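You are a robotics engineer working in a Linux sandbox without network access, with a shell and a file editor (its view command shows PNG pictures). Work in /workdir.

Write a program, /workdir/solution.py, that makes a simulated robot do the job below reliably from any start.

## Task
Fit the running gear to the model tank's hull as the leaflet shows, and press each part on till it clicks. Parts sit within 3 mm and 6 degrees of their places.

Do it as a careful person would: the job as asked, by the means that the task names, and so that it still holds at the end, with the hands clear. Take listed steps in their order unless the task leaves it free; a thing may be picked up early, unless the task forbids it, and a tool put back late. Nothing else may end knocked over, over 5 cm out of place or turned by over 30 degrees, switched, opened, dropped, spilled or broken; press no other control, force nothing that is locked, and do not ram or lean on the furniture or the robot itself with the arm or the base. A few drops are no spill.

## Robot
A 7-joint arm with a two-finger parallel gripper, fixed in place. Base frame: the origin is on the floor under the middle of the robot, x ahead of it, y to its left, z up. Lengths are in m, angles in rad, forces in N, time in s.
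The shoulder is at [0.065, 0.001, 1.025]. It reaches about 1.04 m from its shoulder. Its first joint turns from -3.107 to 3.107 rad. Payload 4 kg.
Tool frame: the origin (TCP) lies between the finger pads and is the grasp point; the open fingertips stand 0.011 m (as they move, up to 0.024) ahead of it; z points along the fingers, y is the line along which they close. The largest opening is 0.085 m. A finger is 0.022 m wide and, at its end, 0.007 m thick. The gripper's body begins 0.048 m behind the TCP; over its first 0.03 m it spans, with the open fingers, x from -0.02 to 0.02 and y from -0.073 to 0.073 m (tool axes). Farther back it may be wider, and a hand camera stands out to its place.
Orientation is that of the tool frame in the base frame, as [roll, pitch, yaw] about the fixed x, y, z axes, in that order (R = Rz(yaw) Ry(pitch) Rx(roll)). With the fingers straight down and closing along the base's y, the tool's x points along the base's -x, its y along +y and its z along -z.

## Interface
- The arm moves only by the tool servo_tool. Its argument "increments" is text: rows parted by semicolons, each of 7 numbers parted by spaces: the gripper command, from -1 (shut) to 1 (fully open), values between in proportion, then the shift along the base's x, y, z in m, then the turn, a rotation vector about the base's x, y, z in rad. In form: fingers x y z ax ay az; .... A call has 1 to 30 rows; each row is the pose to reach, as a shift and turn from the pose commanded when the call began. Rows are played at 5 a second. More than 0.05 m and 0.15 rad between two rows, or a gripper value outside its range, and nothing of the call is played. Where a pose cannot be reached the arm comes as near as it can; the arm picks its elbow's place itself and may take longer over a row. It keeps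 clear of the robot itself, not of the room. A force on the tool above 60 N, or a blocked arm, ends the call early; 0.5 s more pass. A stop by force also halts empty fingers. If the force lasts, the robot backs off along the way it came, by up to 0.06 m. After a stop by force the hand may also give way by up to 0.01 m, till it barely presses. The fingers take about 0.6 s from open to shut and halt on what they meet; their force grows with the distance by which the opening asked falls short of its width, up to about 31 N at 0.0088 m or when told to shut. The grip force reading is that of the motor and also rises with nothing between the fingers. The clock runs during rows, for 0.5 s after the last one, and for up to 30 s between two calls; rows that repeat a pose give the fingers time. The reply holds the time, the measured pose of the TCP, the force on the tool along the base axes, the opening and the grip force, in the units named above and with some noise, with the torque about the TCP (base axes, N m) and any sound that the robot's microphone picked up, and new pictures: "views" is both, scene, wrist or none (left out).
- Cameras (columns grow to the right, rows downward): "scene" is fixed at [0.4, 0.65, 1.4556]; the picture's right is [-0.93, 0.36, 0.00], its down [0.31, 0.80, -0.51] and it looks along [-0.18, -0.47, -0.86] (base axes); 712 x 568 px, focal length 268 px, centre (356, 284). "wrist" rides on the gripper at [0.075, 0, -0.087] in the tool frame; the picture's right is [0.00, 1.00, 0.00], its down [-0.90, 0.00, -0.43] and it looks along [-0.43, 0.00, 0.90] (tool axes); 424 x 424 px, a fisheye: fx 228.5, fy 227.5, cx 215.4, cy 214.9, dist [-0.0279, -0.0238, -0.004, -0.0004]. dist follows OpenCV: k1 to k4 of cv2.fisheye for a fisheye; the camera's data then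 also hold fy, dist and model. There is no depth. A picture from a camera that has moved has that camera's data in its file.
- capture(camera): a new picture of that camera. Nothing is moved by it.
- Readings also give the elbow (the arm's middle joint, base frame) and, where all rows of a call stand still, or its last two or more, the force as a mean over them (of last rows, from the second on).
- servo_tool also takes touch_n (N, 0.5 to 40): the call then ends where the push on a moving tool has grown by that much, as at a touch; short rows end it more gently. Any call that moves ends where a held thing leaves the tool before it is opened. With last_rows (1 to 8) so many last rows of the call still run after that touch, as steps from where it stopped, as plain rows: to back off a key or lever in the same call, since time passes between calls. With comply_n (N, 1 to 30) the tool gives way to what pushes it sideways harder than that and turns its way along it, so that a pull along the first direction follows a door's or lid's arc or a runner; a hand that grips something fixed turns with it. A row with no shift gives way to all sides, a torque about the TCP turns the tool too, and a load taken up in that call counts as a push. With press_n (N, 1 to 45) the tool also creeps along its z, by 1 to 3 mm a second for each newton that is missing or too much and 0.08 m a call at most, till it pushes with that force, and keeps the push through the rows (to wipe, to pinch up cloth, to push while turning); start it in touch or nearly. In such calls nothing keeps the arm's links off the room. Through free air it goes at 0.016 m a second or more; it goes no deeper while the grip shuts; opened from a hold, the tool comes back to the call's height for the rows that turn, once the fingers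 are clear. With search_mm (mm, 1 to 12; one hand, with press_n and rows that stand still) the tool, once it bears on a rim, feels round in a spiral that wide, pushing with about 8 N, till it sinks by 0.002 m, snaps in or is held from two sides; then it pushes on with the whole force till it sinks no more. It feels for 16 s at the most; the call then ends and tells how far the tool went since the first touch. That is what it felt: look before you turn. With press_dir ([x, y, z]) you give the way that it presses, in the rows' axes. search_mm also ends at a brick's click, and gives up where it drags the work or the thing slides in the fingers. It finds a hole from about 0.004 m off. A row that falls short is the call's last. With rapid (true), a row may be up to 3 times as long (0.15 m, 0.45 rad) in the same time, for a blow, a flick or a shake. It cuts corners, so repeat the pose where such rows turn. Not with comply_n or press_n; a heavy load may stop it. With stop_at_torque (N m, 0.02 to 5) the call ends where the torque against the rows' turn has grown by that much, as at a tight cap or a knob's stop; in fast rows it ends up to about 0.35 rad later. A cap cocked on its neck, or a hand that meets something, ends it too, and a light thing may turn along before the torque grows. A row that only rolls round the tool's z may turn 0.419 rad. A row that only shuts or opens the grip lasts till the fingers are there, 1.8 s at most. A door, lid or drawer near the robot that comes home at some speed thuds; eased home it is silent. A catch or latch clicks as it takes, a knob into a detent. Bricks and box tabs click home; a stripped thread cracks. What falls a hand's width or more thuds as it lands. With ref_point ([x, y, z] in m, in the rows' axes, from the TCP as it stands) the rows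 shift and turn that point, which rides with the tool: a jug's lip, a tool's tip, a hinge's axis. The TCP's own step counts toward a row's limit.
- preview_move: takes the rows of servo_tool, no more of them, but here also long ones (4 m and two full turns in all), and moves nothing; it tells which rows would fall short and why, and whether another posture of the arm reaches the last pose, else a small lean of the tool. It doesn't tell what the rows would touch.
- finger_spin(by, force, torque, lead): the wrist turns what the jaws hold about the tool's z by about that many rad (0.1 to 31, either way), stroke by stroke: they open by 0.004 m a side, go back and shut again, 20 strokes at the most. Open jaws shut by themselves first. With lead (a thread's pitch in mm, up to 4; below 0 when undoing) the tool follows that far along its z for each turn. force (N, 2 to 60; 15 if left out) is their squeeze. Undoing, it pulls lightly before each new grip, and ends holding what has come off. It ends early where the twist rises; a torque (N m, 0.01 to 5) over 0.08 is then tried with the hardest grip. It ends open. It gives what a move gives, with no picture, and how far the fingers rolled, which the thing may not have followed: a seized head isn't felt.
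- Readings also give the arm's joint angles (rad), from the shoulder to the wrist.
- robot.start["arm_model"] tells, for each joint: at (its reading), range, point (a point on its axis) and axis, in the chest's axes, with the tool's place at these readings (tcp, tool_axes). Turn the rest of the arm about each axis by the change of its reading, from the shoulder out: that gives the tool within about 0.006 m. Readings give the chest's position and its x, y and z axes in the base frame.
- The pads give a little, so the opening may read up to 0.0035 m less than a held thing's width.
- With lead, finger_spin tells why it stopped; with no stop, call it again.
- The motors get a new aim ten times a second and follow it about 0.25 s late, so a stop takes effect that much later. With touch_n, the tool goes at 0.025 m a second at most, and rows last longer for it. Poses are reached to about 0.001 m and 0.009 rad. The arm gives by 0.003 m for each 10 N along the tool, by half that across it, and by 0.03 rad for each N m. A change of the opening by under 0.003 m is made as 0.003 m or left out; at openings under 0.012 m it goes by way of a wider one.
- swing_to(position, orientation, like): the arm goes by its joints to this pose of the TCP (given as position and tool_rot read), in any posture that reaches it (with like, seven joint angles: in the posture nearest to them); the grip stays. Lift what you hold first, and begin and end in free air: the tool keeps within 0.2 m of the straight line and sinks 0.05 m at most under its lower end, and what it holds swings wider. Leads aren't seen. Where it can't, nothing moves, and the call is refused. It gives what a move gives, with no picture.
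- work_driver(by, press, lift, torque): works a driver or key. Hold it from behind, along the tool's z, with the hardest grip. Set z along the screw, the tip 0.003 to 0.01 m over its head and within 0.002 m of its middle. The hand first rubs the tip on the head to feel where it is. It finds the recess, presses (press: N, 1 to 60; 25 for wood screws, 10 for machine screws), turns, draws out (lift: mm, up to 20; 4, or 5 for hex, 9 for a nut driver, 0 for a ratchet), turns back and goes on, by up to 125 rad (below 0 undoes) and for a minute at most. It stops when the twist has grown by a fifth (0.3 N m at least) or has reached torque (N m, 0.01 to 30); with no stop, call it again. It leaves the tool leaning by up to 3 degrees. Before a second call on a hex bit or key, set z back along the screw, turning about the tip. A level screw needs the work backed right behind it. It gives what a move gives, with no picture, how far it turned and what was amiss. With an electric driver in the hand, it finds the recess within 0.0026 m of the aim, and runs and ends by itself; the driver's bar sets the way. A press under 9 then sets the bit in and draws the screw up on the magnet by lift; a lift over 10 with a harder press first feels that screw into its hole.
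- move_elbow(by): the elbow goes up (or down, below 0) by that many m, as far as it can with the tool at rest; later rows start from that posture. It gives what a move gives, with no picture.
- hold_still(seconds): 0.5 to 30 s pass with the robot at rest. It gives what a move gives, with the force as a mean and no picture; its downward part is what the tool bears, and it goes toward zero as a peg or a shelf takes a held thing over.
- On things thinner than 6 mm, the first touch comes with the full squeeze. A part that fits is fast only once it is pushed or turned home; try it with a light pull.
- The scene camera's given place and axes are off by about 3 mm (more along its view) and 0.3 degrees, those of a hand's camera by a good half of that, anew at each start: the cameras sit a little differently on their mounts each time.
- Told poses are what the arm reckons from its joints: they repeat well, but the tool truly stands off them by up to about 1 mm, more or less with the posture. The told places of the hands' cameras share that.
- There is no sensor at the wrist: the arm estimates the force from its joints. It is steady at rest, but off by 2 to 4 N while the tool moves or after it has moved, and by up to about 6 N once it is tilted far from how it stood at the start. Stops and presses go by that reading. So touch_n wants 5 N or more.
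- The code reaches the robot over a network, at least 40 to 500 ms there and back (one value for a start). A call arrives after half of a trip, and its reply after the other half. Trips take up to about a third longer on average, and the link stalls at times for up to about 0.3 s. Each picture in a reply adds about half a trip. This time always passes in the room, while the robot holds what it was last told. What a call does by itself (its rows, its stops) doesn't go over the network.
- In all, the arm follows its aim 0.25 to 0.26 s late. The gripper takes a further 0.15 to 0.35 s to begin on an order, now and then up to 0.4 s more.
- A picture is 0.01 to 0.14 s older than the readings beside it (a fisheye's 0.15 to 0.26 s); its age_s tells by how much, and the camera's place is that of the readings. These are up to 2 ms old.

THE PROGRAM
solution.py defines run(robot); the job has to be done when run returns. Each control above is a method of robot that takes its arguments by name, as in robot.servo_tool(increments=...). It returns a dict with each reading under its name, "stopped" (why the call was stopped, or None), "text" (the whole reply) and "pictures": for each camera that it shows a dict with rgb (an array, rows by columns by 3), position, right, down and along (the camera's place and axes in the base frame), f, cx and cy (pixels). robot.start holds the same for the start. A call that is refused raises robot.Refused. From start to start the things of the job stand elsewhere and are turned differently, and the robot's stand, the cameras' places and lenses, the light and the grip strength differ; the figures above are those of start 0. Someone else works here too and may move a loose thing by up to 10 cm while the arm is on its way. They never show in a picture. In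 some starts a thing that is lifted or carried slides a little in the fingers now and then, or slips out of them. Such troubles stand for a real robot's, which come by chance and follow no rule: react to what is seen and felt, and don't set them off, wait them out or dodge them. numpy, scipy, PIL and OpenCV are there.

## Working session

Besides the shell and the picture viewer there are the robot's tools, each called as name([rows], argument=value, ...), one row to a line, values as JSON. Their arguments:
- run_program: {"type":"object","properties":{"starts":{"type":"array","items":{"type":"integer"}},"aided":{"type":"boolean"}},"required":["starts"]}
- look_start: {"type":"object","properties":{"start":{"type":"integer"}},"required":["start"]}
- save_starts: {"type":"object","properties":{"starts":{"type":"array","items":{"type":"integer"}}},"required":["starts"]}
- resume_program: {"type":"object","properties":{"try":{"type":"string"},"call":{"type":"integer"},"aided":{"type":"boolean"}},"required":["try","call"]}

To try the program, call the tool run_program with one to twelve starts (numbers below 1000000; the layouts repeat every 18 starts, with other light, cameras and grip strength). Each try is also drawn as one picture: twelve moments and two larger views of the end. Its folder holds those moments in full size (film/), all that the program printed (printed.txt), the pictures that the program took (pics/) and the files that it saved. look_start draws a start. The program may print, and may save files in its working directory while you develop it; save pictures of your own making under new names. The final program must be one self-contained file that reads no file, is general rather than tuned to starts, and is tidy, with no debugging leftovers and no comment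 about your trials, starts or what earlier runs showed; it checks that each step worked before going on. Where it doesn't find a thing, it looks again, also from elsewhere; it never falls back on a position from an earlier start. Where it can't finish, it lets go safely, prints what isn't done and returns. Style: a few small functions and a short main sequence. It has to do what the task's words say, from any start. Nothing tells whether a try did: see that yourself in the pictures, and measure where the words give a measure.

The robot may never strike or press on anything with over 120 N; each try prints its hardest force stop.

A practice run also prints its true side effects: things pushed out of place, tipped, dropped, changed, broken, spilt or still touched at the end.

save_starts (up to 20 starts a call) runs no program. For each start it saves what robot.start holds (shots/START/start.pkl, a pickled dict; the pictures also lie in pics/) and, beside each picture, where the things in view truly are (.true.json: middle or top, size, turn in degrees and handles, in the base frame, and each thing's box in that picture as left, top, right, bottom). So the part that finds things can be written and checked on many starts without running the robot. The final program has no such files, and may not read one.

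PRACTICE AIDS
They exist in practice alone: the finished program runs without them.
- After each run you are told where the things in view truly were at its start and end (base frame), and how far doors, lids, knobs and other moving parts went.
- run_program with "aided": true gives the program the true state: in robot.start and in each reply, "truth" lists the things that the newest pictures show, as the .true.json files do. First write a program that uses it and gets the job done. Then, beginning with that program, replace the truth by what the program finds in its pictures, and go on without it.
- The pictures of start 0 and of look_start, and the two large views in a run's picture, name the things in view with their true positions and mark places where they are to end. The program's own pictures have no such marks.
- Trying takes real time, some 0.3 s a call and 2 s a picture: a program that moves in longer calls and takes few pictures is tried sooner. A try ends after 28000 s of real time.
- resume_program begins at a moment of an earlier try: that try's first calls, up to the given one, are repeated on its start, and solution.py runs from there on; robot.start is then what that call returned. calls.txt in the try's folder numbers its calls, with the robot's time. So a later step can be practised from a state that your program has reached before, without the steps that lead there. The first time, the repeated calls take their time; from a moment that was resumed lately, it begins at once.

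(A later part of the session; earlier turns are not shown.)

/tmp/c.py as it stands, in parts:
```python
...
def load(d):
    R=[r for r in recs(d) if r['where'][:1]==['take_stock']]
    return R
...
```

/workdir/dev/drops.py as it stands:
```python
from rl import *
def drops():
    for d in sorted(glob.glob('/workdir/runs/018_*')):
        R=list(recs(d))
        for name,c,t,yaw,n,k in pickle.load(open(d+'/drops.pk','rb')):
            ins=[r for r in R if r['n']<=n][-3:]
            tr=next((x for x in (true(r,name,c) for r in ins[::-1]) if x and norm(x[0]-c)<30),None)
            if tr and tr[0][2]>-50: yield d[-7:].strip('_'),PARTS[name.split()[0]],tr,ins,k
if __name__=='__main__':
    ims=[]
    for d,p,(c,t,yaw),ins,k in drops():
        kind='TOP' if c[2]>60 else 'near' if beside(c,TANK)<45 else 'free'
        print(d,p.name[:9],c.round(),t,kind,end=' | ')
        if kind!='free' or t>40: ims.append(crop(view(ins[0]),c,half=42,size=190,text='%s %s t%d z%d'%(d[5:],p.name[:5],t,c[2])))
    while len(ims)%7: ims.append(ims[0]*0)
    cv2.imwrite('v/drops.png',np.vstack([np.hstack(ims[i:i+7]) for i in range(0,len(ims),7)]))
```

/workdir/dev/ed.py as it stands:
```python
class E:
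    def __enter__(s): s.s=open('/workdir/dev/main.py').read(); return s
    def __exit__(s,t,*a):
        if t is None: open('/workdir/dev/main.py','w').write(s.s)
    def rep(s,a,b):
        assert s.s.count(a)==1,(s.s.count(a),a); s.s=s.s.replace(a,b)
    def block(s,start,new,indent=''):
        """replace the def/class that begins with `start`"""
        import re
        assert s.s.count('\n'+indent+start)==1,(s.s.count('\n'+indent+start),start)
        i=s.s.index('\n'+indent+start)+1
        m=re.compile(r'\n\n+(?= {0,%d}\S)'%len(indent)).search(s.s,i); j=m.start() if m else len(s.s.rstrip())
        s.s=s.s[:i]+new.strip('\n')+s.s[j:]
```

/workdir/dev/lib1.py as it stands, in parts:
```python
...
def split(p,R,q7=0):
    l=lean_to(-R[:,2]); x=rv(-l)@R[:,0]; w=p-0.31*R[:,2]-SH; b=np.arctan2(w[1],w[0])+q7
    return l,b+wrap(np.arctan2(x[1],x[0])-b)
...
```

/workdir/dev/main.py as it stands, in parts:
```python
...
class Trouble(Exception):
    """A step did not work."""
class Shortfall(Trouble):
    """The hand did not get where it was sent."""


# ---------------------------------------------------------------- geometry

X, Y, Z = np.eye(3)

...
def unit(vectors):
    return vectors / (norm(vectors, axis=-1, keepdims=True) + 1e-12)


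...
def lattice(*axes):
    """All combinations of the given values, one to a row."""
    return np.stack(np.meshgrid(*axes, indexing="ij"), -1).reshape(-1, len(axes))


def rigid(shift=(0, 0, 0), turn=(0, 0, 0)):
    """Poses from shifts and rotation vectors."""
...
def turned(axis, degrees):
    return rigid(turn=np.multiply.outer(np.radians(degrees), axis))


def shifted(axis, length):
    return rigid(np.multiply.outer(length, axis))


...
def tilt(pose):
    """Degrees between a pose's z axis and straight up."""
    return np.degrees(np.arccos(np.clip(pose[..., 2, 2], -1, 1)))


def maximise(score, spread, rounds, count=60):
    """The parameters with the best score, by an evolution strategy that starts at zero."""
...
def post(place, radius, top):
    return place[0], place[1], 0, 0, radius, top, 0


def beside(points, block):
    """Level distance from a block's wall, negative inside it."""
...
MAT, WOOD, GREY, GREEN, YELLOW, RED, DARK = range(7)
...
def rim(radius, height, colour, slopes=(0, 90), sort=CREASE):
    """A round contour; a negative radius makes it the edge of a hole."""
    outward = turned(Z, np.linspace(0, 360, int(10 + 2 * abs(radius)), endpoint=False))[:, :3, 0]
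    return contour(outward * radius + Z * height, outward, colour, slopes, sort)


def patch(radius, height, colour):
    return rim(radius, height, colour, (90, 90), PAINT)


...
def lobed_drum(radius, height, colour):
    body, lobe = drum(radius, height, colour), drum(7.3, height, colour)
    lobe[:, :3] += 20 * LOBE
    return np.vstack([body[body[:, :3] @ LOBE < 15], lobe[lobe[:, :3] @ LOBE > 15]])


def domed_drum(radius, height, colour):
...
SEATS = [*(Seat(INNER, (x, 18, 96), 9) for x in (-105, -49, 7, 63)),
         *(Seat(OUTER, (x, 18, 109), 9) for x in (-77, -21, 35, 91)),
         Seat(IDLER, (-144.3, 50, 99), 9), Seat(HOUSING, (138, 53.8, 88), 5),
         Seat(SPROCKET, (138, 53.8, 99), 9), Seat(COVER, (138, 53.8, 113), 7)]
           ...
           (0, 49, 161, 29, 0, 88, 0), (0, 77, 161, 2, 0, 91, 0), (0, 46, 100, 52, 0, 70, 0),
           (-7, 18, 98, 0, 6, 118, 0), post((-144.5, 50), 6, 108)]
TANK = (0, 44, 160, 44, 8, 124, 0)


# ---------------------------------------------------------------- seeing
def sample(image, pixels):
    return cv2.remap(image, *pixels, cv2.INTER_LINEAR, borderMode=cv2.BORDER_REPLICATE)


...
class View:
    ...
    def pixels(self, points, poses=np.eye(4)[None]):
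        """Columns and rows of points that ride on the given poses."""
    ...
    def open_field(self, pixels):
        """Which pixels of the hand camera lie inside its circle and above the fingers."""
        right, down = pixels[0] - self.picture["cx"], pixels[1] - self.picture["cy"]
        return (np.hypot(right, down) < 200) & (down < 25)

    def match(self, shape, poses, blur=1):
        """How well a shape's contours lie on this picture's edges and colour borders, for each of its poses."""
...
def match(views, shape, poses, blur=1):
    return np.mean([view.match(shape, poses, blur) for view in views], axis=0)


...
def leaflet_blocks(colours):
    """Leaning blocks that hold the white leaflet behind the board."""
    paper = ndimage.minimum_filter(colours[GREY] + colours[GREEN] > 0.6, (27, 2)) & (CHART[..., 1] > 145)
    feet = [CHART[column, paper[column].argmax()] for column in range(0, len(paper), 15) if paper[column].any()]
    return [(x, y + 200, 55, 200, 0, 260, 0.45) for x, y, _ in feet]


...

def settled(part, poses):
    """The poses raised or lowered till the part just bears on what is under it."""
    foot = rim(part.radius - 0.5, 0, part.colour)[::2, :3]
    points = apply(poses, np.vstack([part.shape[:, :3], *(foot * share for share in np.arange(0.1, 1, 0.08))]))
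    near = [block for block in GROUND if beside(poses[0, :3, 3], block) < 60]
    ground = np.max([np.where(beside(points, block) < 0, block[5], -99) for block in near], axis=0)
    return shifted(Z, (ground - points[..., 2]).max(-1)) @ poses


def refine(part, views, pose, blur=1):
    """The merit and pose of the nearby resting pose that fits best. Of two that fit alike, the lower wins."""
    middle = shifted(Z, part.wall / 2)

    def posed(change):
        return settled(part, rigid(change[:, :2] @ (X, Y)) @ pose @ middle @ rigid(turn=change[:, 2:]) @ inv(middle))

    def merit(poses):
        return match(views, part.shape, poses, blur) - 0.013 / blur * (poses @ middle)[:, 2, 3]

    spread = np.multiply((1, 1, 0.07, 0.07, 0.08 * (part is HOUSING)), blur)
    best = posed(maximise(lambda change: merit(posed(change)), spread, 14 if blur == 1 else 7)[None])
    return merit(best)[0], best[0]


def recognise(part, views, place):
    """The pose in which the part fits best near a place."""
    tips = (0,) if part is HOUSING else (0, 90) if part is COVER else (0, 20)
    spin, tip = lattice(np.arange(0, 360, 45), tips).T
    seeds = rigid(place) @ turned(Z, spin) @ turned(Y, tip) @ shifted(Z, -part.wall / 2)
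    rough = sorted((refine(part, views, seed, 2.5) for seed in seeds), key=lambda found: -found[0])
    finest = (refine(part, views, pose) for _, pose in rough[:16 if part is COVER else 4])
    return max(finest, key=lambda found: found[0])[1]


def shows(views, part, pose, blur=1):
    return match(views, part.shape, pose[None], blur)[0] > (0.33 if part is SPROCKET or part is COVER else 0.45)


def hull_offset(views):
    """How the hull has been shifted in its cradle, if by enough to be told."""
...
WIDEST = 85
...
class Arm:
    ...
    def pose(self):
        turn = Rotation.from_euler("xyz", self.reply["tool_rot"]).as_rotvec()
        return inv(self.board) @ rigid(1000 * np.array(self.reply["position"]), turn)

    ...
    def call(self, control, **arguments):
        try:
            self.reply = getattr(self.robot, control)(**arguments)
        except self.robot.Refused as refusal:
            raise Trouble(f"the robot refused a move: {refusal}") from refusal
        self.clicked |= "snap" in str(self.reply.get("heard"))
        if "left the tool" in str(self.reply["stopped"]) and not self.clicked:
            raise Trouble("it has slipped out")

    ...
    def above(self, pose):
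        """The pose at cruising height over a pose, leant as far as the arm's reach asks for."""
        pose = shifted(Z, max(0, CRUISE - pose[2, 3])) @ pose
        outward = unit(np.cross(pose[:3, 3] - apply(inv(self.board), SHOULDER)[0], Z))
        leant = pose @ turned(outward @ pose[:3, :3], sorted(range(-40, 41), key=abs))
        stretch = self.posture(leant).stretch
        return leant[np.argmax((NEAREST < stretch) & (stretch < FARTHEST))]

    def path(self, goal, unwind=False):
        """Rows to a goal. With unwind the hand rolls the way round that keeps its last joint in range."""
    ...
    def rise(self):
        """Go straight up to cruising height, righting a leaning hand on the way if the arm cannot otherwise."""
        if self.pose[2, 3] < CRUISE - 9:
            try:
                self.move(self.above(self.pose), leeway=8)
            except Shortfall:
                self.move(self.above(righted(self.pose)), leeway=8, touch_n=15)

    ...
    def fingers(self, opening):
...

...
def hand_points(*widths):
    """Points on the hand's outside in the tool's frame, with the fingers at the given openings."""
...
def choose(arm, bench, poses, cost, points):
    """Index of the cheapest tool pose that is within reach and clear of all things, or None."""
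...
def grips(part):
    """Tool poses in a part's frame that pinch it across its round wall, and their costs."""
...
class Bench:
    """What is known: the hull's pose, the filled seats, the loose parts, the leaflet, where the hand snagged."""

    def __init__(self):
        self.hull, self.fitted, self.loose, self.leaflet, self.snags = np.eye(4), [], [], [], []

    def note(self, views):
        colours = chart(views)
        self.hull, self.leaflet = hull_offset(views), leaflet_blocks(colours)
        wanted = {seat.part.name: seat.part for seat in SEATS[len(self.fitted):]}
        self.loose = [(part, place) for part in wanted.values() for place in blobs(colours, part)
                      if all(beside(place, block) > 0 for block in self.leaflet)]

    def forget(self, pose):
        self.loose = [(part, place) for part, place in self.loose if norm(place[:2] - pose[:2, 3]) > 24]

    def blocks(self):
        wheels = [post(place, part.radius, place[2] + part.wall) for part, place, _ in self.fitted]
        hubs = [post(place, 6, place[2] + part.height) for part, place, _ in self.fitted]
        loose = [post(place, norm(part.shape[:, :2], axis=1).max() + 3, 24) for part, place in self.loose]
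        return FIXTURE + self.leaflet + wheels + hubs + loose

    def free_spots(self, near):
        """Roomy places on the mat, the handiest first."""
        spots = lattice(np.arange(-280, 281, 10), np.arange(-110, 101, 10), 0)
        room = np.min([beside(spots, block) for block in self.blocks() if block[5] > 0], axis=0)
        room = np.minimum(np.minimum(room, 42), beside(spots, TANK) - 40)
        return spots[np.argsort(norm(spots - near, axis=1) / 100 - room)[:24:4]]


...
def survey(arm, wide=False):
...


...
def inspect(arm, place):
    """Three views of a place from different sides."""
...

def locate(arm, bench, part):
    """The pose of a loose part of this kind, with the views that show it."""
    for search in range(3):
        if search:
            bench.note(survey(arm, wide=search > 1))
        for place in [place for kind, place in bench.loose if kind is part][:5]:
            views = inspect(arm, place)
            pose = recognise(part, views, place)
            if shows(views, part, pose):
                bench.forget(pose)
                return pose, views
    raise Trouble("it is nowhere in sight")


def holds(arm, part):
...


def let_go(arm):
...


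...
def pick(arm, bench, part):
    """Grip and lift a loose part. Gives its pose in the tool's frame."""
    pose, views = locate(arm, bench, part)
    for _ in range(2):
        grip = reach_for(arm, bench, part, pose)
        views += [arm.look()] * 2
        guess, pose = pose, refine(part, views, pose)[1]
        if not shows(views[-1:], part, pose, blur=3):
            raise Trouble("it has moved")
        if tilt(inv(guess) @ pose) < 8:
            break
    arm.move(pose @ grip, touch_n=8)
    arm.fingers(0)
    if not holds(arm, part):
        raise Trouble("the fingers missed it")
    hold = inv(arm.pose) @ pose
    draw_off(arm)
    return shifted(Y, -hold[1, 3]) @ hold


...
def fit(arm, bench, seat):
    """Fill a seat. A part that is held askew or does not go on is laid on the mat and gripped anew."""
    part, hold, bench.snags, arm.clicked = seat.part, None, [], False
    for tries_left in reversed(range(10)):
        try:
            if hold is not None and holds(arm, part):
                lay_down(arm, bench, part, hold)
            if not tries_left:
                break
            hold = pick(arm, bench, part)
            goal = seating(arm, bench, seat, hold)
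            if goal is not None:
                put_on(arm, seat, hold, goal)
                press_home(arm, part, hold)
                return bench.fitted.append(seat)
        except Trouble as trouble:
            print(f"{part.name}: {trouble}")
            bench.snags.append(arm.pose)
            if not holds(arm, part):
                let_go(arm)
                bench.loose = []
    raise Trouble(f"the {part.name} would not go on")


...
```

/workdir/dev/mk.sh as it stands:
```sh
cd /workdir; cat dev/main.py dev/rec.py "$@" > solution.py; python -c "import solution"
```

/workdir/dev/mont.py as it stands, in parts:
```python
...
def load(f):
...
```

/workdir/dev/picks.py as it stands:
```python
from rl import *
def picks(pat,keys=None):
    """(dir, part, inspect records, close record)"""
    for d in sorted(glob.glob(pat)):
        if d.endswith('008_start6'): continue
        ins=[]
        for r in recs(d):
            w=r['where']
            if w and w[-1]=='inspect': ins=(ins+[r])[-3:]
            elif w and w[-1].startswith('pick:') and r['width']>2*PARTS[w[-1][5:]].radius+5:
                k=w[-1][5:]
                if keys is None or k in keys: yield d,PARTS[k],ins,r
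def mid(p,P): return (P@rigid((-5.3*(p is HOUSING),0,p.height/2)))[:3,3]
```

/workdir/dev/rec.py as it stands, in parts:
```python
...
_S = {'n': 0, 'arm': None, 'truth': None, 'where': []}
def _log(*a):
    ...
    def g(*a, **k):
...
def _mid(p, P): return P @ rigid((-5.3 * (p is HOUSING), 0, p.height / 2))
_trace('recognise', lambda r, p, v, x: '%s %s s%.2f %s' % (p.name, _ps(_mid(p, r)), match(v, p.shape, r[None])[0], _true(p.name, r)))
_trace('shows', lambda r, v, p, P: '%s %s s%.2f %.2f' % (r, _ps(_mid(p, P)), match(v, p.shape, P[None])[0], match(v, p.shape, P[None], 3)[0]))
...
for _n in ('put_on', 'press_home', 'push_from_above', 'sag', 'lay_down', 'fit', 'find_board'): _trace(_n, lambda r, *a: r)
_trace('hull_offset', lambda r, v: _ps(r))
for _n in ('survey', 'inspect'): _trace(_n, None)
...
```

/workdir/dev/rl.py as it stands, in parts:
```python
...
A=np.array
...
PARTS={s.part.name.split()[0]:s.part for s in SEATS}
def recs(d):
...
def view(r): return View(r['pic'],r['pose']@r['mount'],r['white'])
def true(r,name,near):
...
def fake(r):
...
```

```bash
cd /workdir && cp dev/main.py dev/main_v5.py && nproc && cat > /tmp/e.py <<'EOF'
from ed import E
with E() as e:
    e.rep('''def drum(radius''','''def underside(radius, colour):
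    return patch(radius, 0, colour) * np.r_[np.tile((1, -1, -1), 4), 1, 1]


def drum(radius''')
    i=e.s.index('# wall: height of the round wall'); j=e.s.index('SEATS = [')
    e.s=e.s[:i]+'''# wall: height of the round wall that is gripped; bare: how much of its foot the fingertips leave free;
# rests: about how many degrees from upright it can lie. Inner and idler wheels are alike on both sides.
Part = namedtuple("Part", "name radius wall height bare rests colour shape")
Seat = namedtuple("Seat", "part place pin")

LOBE = turned(Z, 168)[:3, 0]
INNER = Part("inner road wheel", 21.8, 11, 11, 1.5, (0, 20, 90), RED,
             np.vstack([drum(21.8, 11.5, DARK), patch(19.6, 11, RED), patch(3.1, 12, DARK)]))
OUTER = Part("outer road wheel", 21.8, 11, 16, 2, (0, 20, 90, 170), YELLOW,
             np.vstack([drum(21.8, 11.5, DARK), patch(19.2, 11, YELLOW), underside(19.2, YELLOW),
                        underside(2.4, DARK), underside(2.6, DARK)]))
IDLER = Part("idler wheel", 18.5, 11, 12, 2, (0, 20, 90), GREY,
             np.vstack([drum(18.5, 11, GREY), rim(-14.7, 11, GREY), rim(-2.5, 12, GREY)]))
HOUSING = Part("final drive housing", 16.5, 9, 20, 4.5, (0, 140), GREEN,
               np.vstack([lobed_drum(16.2, 9, GREEN), patch(3.7, 20, GREY), underside(5, DARK)]))
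SPROCKET = Part("drive sprocket", 22.5, 11, 20, 1.5, (0, 20, 90, 160), GREY,
                np.vstack([drum(20.7, 11.5, GREY), patch(2.4, 20, GREY), patch(2.6, 20, GREY),
                           underside(3.9, DARK), underside(4.1, DARK)]))
COVER = Part("sprocket hub cover", 10, 8.5, 12, 2, (0, 90, 180), YELLOW,
             np.vstack([domed_drum(9.7, 8.7, YELLOW), underside(2.5, DARK)]))

'''+e.s[j:]
    e.rep('''    tips = (0,) if part is HOUSING else (0, 90) if part is COVER else (0, 20)
    spin, tip = lattice(np.arange(0, 360, 45), tips).T
''','''    spin, tip = lattice(range(0, 360, 45), part.rests).T
''')
EOF
dev/py /tmp/e.py; cat > dev/t_rest.py <<'EOF'
from drops import *
from picks import picks,mid
from multiprocessing import Pool
def job(x):
    d,k,tr,ins=x; p=PARTS[k]; c,t,_=tr; vs=[view(r) for r in ins]; out={}
    place=np.r_[c[:2]+1.5,8]
    for tip in p.rests:
        seeds=rigid(place)@turned(Z,np.arange(0,360,45))@turned(Y,tip)@shifted(Z,-p.wall/2)
        for _,P in sorted((refine(p,vs,s,2.5) for s in seeds),key=lambda f:-f[0])[:4]:
            m,P=refine(p,vs,P); cl=int(tilt(P)>55)+int(tilt(P)>120)
            if m>out.get(cl,(-9,))[0]: out[cl]=(m,P,match(vs,p.shape,P[None])[0])
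    return d,k,tr,out
if __name__=='__main__':
    keys=sys.argv[1].split(',')
    J=[(d,p.name.split()[0],tr,ins) for d,p,tr,ins,k in drops() if tr[0][2]<60 and p.name.split()[0] in keys]
    for d,p,ins,r in picks('runs/01[57]*',keys):
        tr=true(ins[0],p.name,r['pose'][:3,3]); tr2=true(r,p.name,r['pose'][:3,3])
        if tr and tr2 and norm(tr[0]-tr2[0])<2: J.append((d[5:]+':%d'%r['n'],p.name.split()[0],tr,ins))
    R=Pool(4).map(job,J); pickle.dump(R,open('/tmp/rest.pk','wb'))
    for key in keys:
        M=[]
        for d,k,(c,t,_),o in R:
            if k!=key: continue
            if k in('inner','idler') and t>120: t=180-t
            cl=int(t>55)+int(t>120); g=lambda i:o.get(i,(-1,))[0]
            if cl==0: M.append((g(0)-g(1),g(0)-g(2)))
            else: print('  ',d,k,t,'merits %.2f %.2f %.2f'%(g(0),g(1),g(2)),*((mid(PARTS[k],o[cl][1])-c,round(tilt(o[cl][1])),'s%.2f'%o[cl][2]) if cl in o else ()))
        M=np.sort(A(M),0); print(key,len(M),'upright margins x100 vs side',100*M[:5,0],'vs inverted',100*M[:5,1],100*np.median(M,0))
EOF
export OMP_NUM_THREADS=1; time dev/py dev/t_rest.py outer,final,drive,sprocket,idler,inner
```

```text
2
   start6 outer 166 merits 0.66 -1.00 0.70 [-0.2 -0.9  0.2] 165 s0.71
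   start8 outer 177 merits 0.51 -1.00 0.56 [ 0.2 -0.6  0.1] 175 s0.70
outer 110 upright margins x100 vs side [146.3 147.3 147.4 147.5 149.5] vs inverted [5.9 6.3 6.6 6.9 7.3] [157.5  10.1]
   start0 final 141 merits 0.27 -1.00 0.28 [-0.2 -0.8 -0.2] 142 s0.47
   start16 final 141 merits 0.35 -1.00 0.43 [-0.3 -0.2 -0.3] 141 s0.61
final 27 upright margins x100 vs side [150.9 152.9 155.6 156.5 156.8] vs inverted [14.4 15.2 21.2 24.7 25.3] [160.7  38.9]
   start3 drive 160 merits 0.38 -1.00 0.46 [ 0.2 -0.  -0.3] 162 s0.64
drive 32 upright margins x100 vs side [ 42.9  45.6 129.5 133.2 135.4] vs inverted [0.1 0.4 1.5 2.2 2.5] [143.1  21.7]
   start13 sprocket 180 merits 0.43 0.43 0.41 [-1.2 -1.   0.8] 168 s0.51
   start4 sprocket 180 merits 0.66 -1.00 0.60 [-0.6 -0.1  0.2] 175 s0.70
   015_start47:284 sprocket 90 merits 0.61 0.63 0.44 [ 0.  -0.5 -0.2] 82 s0.62
sprocket 26 upright margins x100 vs side [154.4 155.5 155.5 157.  158.1] vs inverted [20.1 20.8 20.8 22.  22.2] [160.4  23.3]
idler 31 upright margins x100 vs side [ 9.5 14.4 15.3 16.9 22.3] vs inverted [1.7 2.4 2.7 2.8 2.9] [34.1  4.4]
   start38 inner 90 merits 0.27 0.40 -1.00 [-0.8 -0.6 -0.4] 90 s0.69
inner 100 upright margins x100 vs side [143.7 143.8 144.4 144.6 144.8] vs inverted [143.7 143.8 144.4 144.6 144.8] [148.4 148.4]
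real	7m32.342s
user	14m44.950s
sys	0m3.734s
```

```bash
cd /workdir && cat > /tmp/d2.py <<'EOF'
from drops import *
import time
def perches(views, part, taken, blur):
    grid = lattice(range(-165, 166, 3), range(0, 82, 3), range(88, 120, 6))
    seen = [view.open_field(view.pixels(grid))[0] * unit(view.pose[:3, 3] - grid)[:, 2] ** 4 for view in views]
    score = np.average([view.match(part.shape[::2], rigid(grid), blur) for view in views], 0, np.add(seen, 1e-6))
    for place in taken: score[norm(grid - place, axis=1) < 10] = 0
    out=[]
    for _ in range(6):
        i=score.argmax(); out.append((grid[i],score[i])); score[norm(grid-grid[i],axis=1)<30]=0
    return out
C={}
for d,p,(c,t,yaw),ins,k in drops():
    if c[2]<60: continue
    if d not in C: C[d]=[view(r) for r in list(recs('runs/018_'+d))[-8:]]
    s=''
    for blur in (2,3.5):
        B=perches(C[d],p,[s.place for s in SEATS[:k]],blur); e=[norm(b[0][:2]-c[:2]) for b in B]; i=int(np.argmin(e))
        s+=' | %d %s %s'%(i,(B[i][0]+Z*p.height/2-c).round(),(100*A([b[1] for b in B[:4]])).round())
    print(d[5:],p.name[:5],c.round(),t,s)
EOF
time dev/py /tmp/d2.py
```

```text
0 idler [-108.   65.   98.] 178  | 0 [0. 1. 2.] [67. 52. 51. 49.] | 0 [0. 1. 2.] [66. 63. 59. 55.]
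1 inner [ 13.  40. 101.] 23  | 0 [2. 2. 4.] [73. 57. 55. 44.] | 0 [2. 2. 4.] [77. 65. 63. 53.]
13 final [-112.   15.  125.] 27  | 4 [ 22.  15. -21.] [59. 56. 51. 50.] | 5 [ 16.  12. -27.] [67. 61. 59. 58.]
16 outer [103.  54.  99.] 6  | 0 [-1. -0.  3.] [70. 62. 57. 55.] | 1 [-1. -0.  3.] [70. 65. 63. 60.]
16 idler [-142.   52.  109.] 34  | 0 [-2. -1. -3.] [54. 53. 48. 47.] | 0 [ 1. -1. -3.] [57. 56. 56. 55.]
17 outer [-88.  10. 121.] 19  | 2 [ 1.  2. -1.] [68. 68. 59. 57.] | 2 [ 1.  2. -1.] [74. 69. 65. 64.]
17 outer [-27.  54. 105.] 27  | 3 [ 6. -0. -9.] [68. 68. 59. 57.] | 3 [ 6. -0. -9.] [74. 69. 65. 64.]
17 outer [ 58.   5. 114.] 0  | 0 [-1.  1. -0.] [68. 68. 59. 57.] | 0 [-1.  1. -0.] [74. 69. 65. 64.]
17 outer [126.  53.  96.] 177  | 1 [0. 1. 6.] [68. 68. 59. 57.] | 1 [0. 1. 6.] [74. 69. 65. 64.]
38 inner [-49.  18. 102.] 0  | 0 [ 1. -0. -3.] [68. 41. 40. 37.] | 0 [-2. -0.  3.] [72. 44. 42. 42.]
4 idler [-119.   57.   94.] 180  | 0 [ 2. -0. -0.] [66. 56. 55. 54.] | 0 [ 2. -0. -0.] [66. 63. 61. 59.]
5 outer [-26.  19. 123.] 24  | 0 [-10.   5.   3.] [62. 61. 57. 56.] | 0 [-10.   5.   3.] [69. 67. 65. 60.]
5 final [-116.   61.   98.] 0  | 0 [-7. -1. -0.] [55. 52. 49. 48.] | 1 [-7. -1. -0.] [63. 59. 59. 55.]
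6 inner [-105.   19.  102.] 0  | 0 [ 0. -1. -2.] [71. 66. 42. 41.] | 0 [ 0. -1. -2.] [75. 72. 50. 49.]
6 inner [ 35.  19. 114.] 7  | 1 [-2.  2. -2.] [71. 66. 42. 41.] | 1 [ 1.  2. -2.] [75. 72. 50. 49.]
7 outer [ 90.  69. 102.] 3  | 0 [ 0. -0.  0.] [63. 56. 48. 46.] | 0 [ 0. -0.  0.] [65. 60. 52. 51.]
real	1m8.871s
user	1m8.950s
sys	0m5.616s
```

```bash
cd /workdir && cat > /tmp/e.py <<'EOF'
from ed import E
with E() as e:
    e.rep('''(0, 90, 180), YELLOW,
             np.vstack([domed_drum(9.7, 8.7, YELLOW), underside(2.5, DARK)]))''','''(0, 90, 180), YELLOW, domed_drum(9.7, 8.7, YELLOW))''')
    e.rep('''           (-7, 18, 98, 0, 6, 118, 0), post((-144.5, 50), 6, 108)]''','''           *(post(place, 5, place[2] + pin) for _, place, pin in SEATS[:9])]''')
    e.rep('''def settled(part, poses):''','''def perch(views, part, fitted):
    """The place on top of the tank where a dropped part most likely lies, apart from the filled seats."""
    places = lattice(range(-165, 166, 3), range(0, 82, 3), range(88, 120, 6))
    for seat in fitted:
        places = places[norm(places - seat.place, axis=1) > 10]
    weights = [view.open_field(view.pixels(places))[0] * unit(view.pose[:3, 3] - places)[:, 2] ** 4 + 1e-6
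               for view in views]
    scores = np.average([view.match(part.shape[::2], rigid(places), 2) for view in views], 0, weights)
    return places[scores.argmax()] + Z * part.wall / 2


def settled(part, poses):''')
    e.block('def refine(','''
def refine(part, views, pose, blur=1):
    """The merit and pose of the nearby pose that fits best. On the bench it has to rest, and the lower wins."""
    middle, aloft = shifted(Z, part.wall / 2), pose[2, 3] > 60

    def posed(change):
        poses = rigid(change[:, :3]) @ pose @ middle @ rigid(turn=change[:, 3:]) @ inv(middle)
        return poses if aloft else settled(part, poses)

    def merit(poses):
        return match(views, part.shape, poses, blur) - (0 if aloft else 0.013) / blur * (poses @ middle)[:, 2, 3]

    spread = np.multiply((1, 1, aloft, 0.07, 0.07, 0.08 * (part is HOUSING)), blur)
    best = posed(maximise(lambda change: merit(posed(change)), spread, 14 if blur == 1 else 7)[None])
    return merit(best)[0], best[0]
''')
    e.block('def recognise(','''
def recognise(part, views, place, tumbled):
    """The pose in which the part fits best near a place. Only the cover tips over without a tumble."""
    tips = [tip for tip in part.rests if tumbled or tip < (100 if part is COVER else 45)]
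    spin, tip = lattice(range(0, 360, 45), tips).T
    seeds = rigid(place) @ turned(Z, spin) @ turned(Y, tip) @ shifted(Z, -part.wall / 2)
    rough = sorted((refine(part, views, seed, 2.5) for seed in seeds), key=lambda found: -found[0])
    finest = (refine(part, views, pose) for _, pose in rough[:16 if part is COVER or tumbled else 4])
    return max(finest, key=lambda found: found[0] - (tilt(found[1]) > tips[-1] + 45))[1]
''')
EOF
dev/py /tmp/e.py; cat > /tmp/d2.py <<'EOF'
from drops import *
from picks import mid
for d,p,(c,t,yaw),ins,k in drops():
    if c[2]<60: continue
    vs=[view(r) for r in ins]; pose=recognise(p,vs,c+(3,-2,3),True)
    b=Bench(); b.fitted=SEATS[:k]; o,cost=grips(p); j=choose(fake(ins[-1]),b,pose@o,cost,hand_points(2*p.radius,2*p.radius+11))
    print(d[5:],p.name[:5],c.round(),t,'open',[int(v.open_field(v.pixels(c[None]))[0,0]) for v in vs],'err',(mid(p,pose)-c).round(),'t%d'%tilt(pose),'s%.2f'%match(vs,p.shape,pose[None])[0],'grip',None if j is None else (int(cost[j]),int(180-tilt(pose@o[j]))))
EOF
time dev/py /tmp/d2.py
```

```text
0 idler [-108.   65.   98.] 178 open [0, 1, 1] err [-0. -0.  1.] t0 s0.62 grip (0, 0)
1 inner [ 13.  40. 101.] 23 open [0, 1, 1] err [-0. -0.  1.] t23 s0.74 grip (0, 23)
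13 final [-112.   15.  125.] 27 open [0, 0, 0] err [ 1.  0. -0.] t26 s0.60 grip (0, 26)
16 outer [103.  54.  99.] 6 open [0, 1, 1] err [-0. -1. -1.] t6 s0.66 grip (0, 6)
16 idler [-142.   52.  109.] 34 open [0, 0, 1] err [1. 0. 1.] t36 s0.59 grip (0, 36)
17 outer [-88.  10. 121.] 19 open [0, 0, 0] err [-1. -0. -0.] t19 s0.58 grip (0, 19)
17 outer [-27.  54. 105.] 27 open [0, 1, 0] err [-1. -0. -1.] t28 s0.58 grip (3, 20)
17 outer [ 58.   5. 114.] 0 open [0, 0, 0] err [-0. -0.  1.] t3 s0.62 grip (0, 3)
17 outer [126.  53.  96.] 177 open [0, 1, 1] err [-0. -0.  0.] t176 s0.68 grip (33, 51)
38 inner [-49.  18. 102.] 0 open [0, 0, 0] err [-1. -0.  0.] t0 s0.67 grip (0, 0)
4 idler [-119.   57.   94.] 180 open [0, 1, 1] err [ 0. -0.  1.] t1 s0.71 grip (8, 4)
5 outer [-26.  19. 123.] 24 open [0, 0, 0] err [-2.  0. -1.] t22 s0.61 grip (0, 22)
5 final [-116.   61.   98.] 0 open [0, 1, 1] err [-1.  0.  0.] t1 s0.65 grip None
6 inner [-105.   19.  102.] 0 open [0, 0, 0] err [ 0. -0.  1.] t1 s0.71 grip (0, 1)
6 inner [ 35.  19. 114.] 7 open [0, 0, 0] err [-0. -0.  0.] t7 s0.71 grip (0, 7)
7 outer [ 90.  69. 102.] 3 open [0, 1, 1] err [-1.  0. -1.] t3 s0.70 grip (0, 3)
real	0m41.629s
user	0m41.277s
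sys	0m0.225s
```

```bash
cd /workdir && cat > /tmp/d3.py <<'EOF'
from drops import *
from picks import mid
D=[x for x in drops() if x[2][0][2]>60]
for d,p0,(c,t,yaw),ins,k in D:
  for p in [p0]+([SPROCKET,COVER] if k>=7 else []):
    vs=[view(r) for r in ins]; others=[x[2][0] for x in D if x[0]==d]
    places = lattice(range(-165, 166, 3), range(0, 82, 3), range(88, 120, 6))
    for seat in SEATS[:k]: places = places[norm(places - seat.place, axis=1) > 10]
    for o in others: places = places[norm((places - o)[:,:2], axis=1) > 35]
    places=places[abs(places[:,0]-c[0])<70]
    pl=places[match(vs,p.shape[::2],rigid(places),2).argmax()]+Z*5
    pose=recognise(p,vs,pl,True)
    face=np.vstack([rim(r*p.radius,p.wall*(tilt(pose)<90),0)[:,:3] for r in (.3,.6,.85)])
    col=np.mean([sample(v.colours[p.colour],v.pixels(face,pose[None])) for v in vs])
    print(d[5:],k,p.name[:5],pose[:3,3].round(),'t%d'%tilt(pose),'s%.2f'%match(vs,p.shape,pose[None])[0],'col %.2f'%col)
EOF
time dev/py /tmp/d3.py
```

```text
0 7 idler [-97.  16.  96.] t63 s0.43 col 0.16
0 7 drive [-84.  15.  96.] t137 s0.45 col 0.13
0 7 sproc [-94.  28. 110.] t88 s0.48 col 0.57
1 2 inner [-50.  18.  96.] t1 s0.71 col 0.98
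13 8 final [-40.  20. 106.] t118 s0.45 col 0.03
13 8 drive [-39.  19. 107.] t160 s0.48 col 0.13
13 8 sproc [-60.  21. 112.] t76 s0.54 col 0.91
16 5 outer [ 46.  17. 113.] t18 s0.63 col 0.72
16 5 idler [-110.   17.   92.] t118 s0.47 col 0.12
17 4 outer [-50.  18.  94.] t8 s0.49 col 0.03
17 4 outer [  6.  18. 106.] t177 s0.50 col 0.00
17 4 outer [  6.  19. 108.] t177 s0.50 col 0.00
17 4 outer [ 91.  19. 119.] t115 s0.34 col 0.29
38 0 inner [-77.  -0.  98.] t111 s0.35 col 0.10
4 8 idler [-93.  12.  96.] t58 s0.45 col 0.07
4 8 drive [-92.  14.  97.] t52 s0.45 col 0.08
4 8 sproc [-79.  -7.  89.] t87 s0.52 col 0.48
5 5 outer [-78.  18. 108.] t0 s0.64 col 0.73
5 5 final [-83.  22.  98.] t121 s0.43 col 0.06
6 0 inner [-147.   -7.  119.] t123 s0.29 col 0.08
6 0 inner [103.  23. 100.] t130 s0.35 col 0.00
7 4 outer [63. 18. 95.] t1 s0.57 col 0.00
real	0m52.447s
user	0m52.545s
sys	0m0.261s
```

```bash
cd /workdir && cat > /tmp/d4.py <<'EOF'
from rl import *
from picks import mid
for d,k,(c,t,_),o in pickle.load(open('/tmp/rest.pk','rb')):
    if k=='drive' and 2 in o and o[0][0]-o[2][0]<.1: print(d,c,t,[(round(v[0],2),round(v[2],2),int(tilt(v[1])),(mid(SPROCKET,v[1])-c).round().tolist()) for v in o.values()])
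EOF
dev/py /tmp/d4.py | sed 's/np.float..//g'; export OMP_NUM_THREADS=1; dev/py dev/t_rest.py sprocket
```

```text
start0 [ -0.2 -27.3  21.2] 2 [((0.29), (0.48), 6, [-1.0, -1.0, -3.0]), ((0.24), (0.43), 175, [-0.0, -1.0, -11.0])]
start3 [103.7 -60.6  10.6] 160 [((0.38), (0.46), 2, [-2.0, 1.0, 0.0]), ((0.46), (0.64), 162, [0.0, -0.0, -0.0])]
start4 [137.4 121.   15. ] 18 [((0.33), (0.4), 0, [1.0, 1.0, -5.0]), ((0.28), (0.47), 160, [-0.0, -2.0, -5.0])]
015_start38:239 [ 203.1 -151.9    6.4] 22 [((0.41), (0.43), 21, [-0.0, 0.0, -0.0]), ((0.4), (0.45), 157, [0.0, 3.0, -7.0])]
017_start50:274 [ 145.9 -153.5    5.5] 19 [((0.41), (0.43), 20, [0.0, 1.0, 0.0]), ((0.39), (0.43), 157, [-0.0, 4.0, -6.0])]
017_start56:264 [ 202.5 -151.1    6.1] 22 [((0.41), (0.43), 20, [0.0, -1.0, -0.0]), ((0.41), (0.45), 156, [0.0, 2.0, -7.0])]
017_start61:274 [-105.  -146.8    8. ] 27 [((0.38), (0.43), 23, [-0.0, 0.0, 0.0]), ((0.36), (0.4), 160, [1.0, 1.0, -9.0])]
017_start63:238 [  88.8 -146.7    7.3] 27 [((0.39), (0.44), 23, [0.0, 0.0, 1.0]), ((0.37), (0.42), 160, [1.0, 1.0, -8.0])]
017_start68:238 [ 146.4 -152.9    5.7] 19 [((0.43), (0.45), 19, [-1.0, 0.0, 0.0]), ((0.4), (0.45), 157, [-1.0, 3.0, -6.0])]
   start13 sprocket 180 merits 0.44 0.42 0.42 [-0.9 -0.8  0.8] 169 s0.53
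   start4 sprocket 180 merits 0.66 -1.00 0.63 [-0.8 -0.2  0.3] 173 s0.73
   015_start47:284 sprocket 90 merits 0.61 0.63 0.54 [-0.  -0.6 -0.3] 83 s0.62
sprocket 26 upright margins x100 vs side [ 10.4  10.4  11.5  12.7 154.4] vs inverted [7.8 8.  8.8 9.2 9.4] [160.4  10.1]
```

```bash
cd /workdir && cat > /tmp/e.py <<'EOF'
from ed import E
with E() as e:
    e.rep('''    """The hand did not get where it was sent."""
''','''    """The hand did not get where it was sent."""


class Slip(Trouble):
    """A held part has left the fingers."""
''')
    e.rep('''and not self.clicked:
            raise Trouble("it has slipped out")''','''and not self.clicked:
            raise Slip("it has slipped out")''')
    e.rep('''        raise Trouble("it has slipped out")''','''        raise Slip("it has slipped out")''')
    e.rep("middle, aloft = shifted(Z, part.wall / 2), pose[2, 3] > 60","middle, aloft = shifted(Z, 6), pose[2, 3] > ALOFT")
    e.rep("TANK = (0, 44, 160, 44, 8, 124, 0)\n","TANK = (0, 44, 160, 44, 8, 124, 0)\nALOFT = 60\n")
    e.block('def shows(','''
def shows(views, part, pose, blur=1):
    least = 0.53 if pose[2, 3] > ALOFT else 0.33 if part is SPROCKET or part is COVER else 0.45
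    return match(views, part.shape, pose[None], blur)[0] > least
''')
    e.rep('''    """What is known: the hull's pose, the filled seats, the loose parts, the leaflet, where the hand snagged."""

    def __init__(self):
        self.hull, self.fitted, self.loose, self.leaflet, self.snags = np.eye(4), [], [], [], []
''','''    """What is known of the work."""

    def __init__(self):
        self.hull, self.fitted, self.loose, self.leaflet = np.eye(4), [], [], []
        self.disturbed = False                # something has moved since the last survey
        self.snags, self.tumbled = [], False  # for the present seat: where the hand failed, whether a part fell
''')
    e.rep("        self.hull, self.leaflet = hull_offset(views), leaflet_blocks(colours)","        self.hull, self.leaflet, self.disturbed = hull_offset(views), leaflet_blocks(colours), False")
    e.rep('''    def forget(self''','''    def places(self, part):
        return [place for kind, place in self.loose if kind is part]

    def forget(self''')
    e.block('def locate(','''
def likely_places(arm, bench, part):
    """Where to look for a part. After a new survey the places that have changed come first."""
    if not bench.disturbed:
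        yield from bench.places(part)[:4]
    for wide in (False, True):
        known, views = bench.places(part), survey(arm, wide)
        bench.note(views)
        places = [(place, any(norm(place - old) < 15 for old in known)) for place in bench.places(part)[:6]]
        yield from (place for place, same in places if not same)
        if bench.tumbled:
            yield perch(views, part, bench.fitted)
        yield from (place for place, same in places if same)


def locate(arm, bench, part):
    """The pose of a loose part of this kind, with the views that show it."""
    for place in likely_places(arm, bench, part):
        views = inspect(arm, place)
        pose = recognise(part, views, place, bench.tumbled)
        if shows(views, part, pose) and all(norm(pose[:3, 3] - seat.place) > 7 for seat in bench.fitted):
            bench.forget(pose)
            return pose, views
    raise Trouble("it is nowhere in sight")
''')
    e.rep("    part, hold, bench.snags, arm.clicked = seat.part, None, [], False\n","    part, hold = seat.part, None\n    bench.snags, bench.tumbled, arm.clicked = [], False, False\n")
    e.rep('''            if not holds(arm, part):
                let_go(arm)
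                bench.loose = []''','''            bench.tumbled |= isinstance(trouble, Slip)
            if isinstance(trouble, Slip) or not holds(arm, part):
                let_go(arm)
                bench.disturbed = True''')
EOF
dev/py /tmp/e.py; sed -i "s/_trace('recognise', lambda r, p, v, x:/_trace('recognise', lambda r, p, v, *x:/; s/^_trace('hull_offset'/_trace('perch', lambda r, *a: r)\n_trace('hull_offset'/" dev/rec.py
cat > dev/x_drop2.py <<'EOF'

# dev: let parts go on the way to the hull, and let the program recover
_put_on, _run2 = put_on, run
def put_on(a, s, hold, goal):
    i = [k for k, x in enumerate(SEATS) if x is s][0]; rng = _S['rng']
    if i not in _S['drop']: return _put_on(a, s, hold, goal)
    _S['drop'].remove(i); a.rise()
    rows = a.path(a.above(goal), True)[:26]; near = np.flatnonzero(beside(rows[:, :3, 3], TANK) < 25); j = (rng.choice(near) if len(near) else len(rows) - 1) + 1
    rows = np.concatenate([rows[:j + 2], rows[min(j + 1, len(rows) - 1)][None].repeat(3, 0)])
    start, poses = a.board @ a.pose, a.board @ rows
    turns = Rotation.from_matrix(poses[:, :3, :3] @ start[:3, :3].T).as_rotvec()
    g = np.where(np.arange(len(rows)) >= j - 1, (2 * s.part.radius + 8) * 2 / WIDEST - 1, (2 * s.part.radius - 8) * 2 / WIDEST - 1)
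    R = np.c_[g, (poses - start)[:, :3, 3] / 1000, turns]
    a.call('servo_tool', increments=';'.join(' '.join('%.5f' % v for v in r) for r in R))
    _log('DROPPED', i); raise Slip('DROP %d at call %d' % (i, _S['n']))
def run(robot):
    _S['rng'] = np.random.default_rng(int(robot.start['pictures']['wrist']['rgb'].astype(int).sum()))
    _S['drop'] = [_S['rng'].integers(4), 4 + _S['rng'].integers(4), *(8 + _S['rng'].choice(4, 2, replace=False))]
    _run2(robot)
EOF
sed -n '/^def fit/,/^def stand_clear/p' dev/main.py
```

```text
def fit(arm, bench, seat):
    """Fill a seat. A part that is held askew or does not go on is laid on the mat and gripped anew."""
    part, hold = seat.part, None
    bench.snags, bench.tumbled, arm.clicked = [], False, False
    for tries_left in reversed(range(10)):
        try:
            if hold is not None and holds(arm, part):
                lay_down(arm, bench, part, hold)
            if not tries_left:
                break
            hold = pick(arm, bench, part)
            goal = seating(arm, bench, seat, hold)
            if goal is not None:
                put_on(arm, seat, hold, goal)
                press_home(arm, part, hold)
                return bench.fitted.append(seat)
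        except Trouble as trouble:
            print(f"{part.name}: {trouble}")
            bench.snags.append(arm.pose)
            bench.tumbled |= isinstance(trouble, Slip)
            if isinstance(trouble, Slip) or not holds(arm, part):
                let_go(arm)
                bench.disturbed = True
    raise Trouble(f"the {part.name} would not go on")


def stand_clear(arm):
```

```bash
cd /workdir && cat > /tmp/e.py <<'EOF'
from ed import E
with E() as e:
    e.rep('''        self.disturbed = False                # something has moved since the last survey
        self.snags, self.tumbled = [], False  # for the present seat: where the hand failed, whether a part fell
''','''        self.disturbed = False  # whether something has moved since the last survey
        self.tumbled = set()    # names of the parts that have fallen
        self.snags = []         # tool poses where a step for the present seat failed
''')
    e.rep("        if bench.tumbled:","        if part.name in bench.tumbled:")
    e.rep("place, bench.tumbled)","place, part.name in bench.tumbled)")
    e.rep("    part, hold = seat.part, None\n    bench.snags, bench.tumbled, arm.clicked = [], False, False\n","    part, hold, bench.snags, arm.clicked = seat.part, None, [], False\n")
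    e.rep('''            bench.tumbled |= isinstance(trouble, Slip)
            if isinstance(trouble, Slip) or not holds(arm, part):''','''            if isinstance(trouble, Slip):
                bench.tumbled.add(part.name)
            if not holds(arm, part):''')
    e.rep("    return arm.opening == 0 and abs(arm.width - 2 * part.radius) < 3.5",'    return arm.opening == 0 and arm.reply["gripper_force"] > 8 and abs(arm.width - 2 * part.radius) < 3.5')
EOF
dev/py /tmp/e.py; sh dev/mk.sh dev/x_drop2.py
```

```text
(no output)
```

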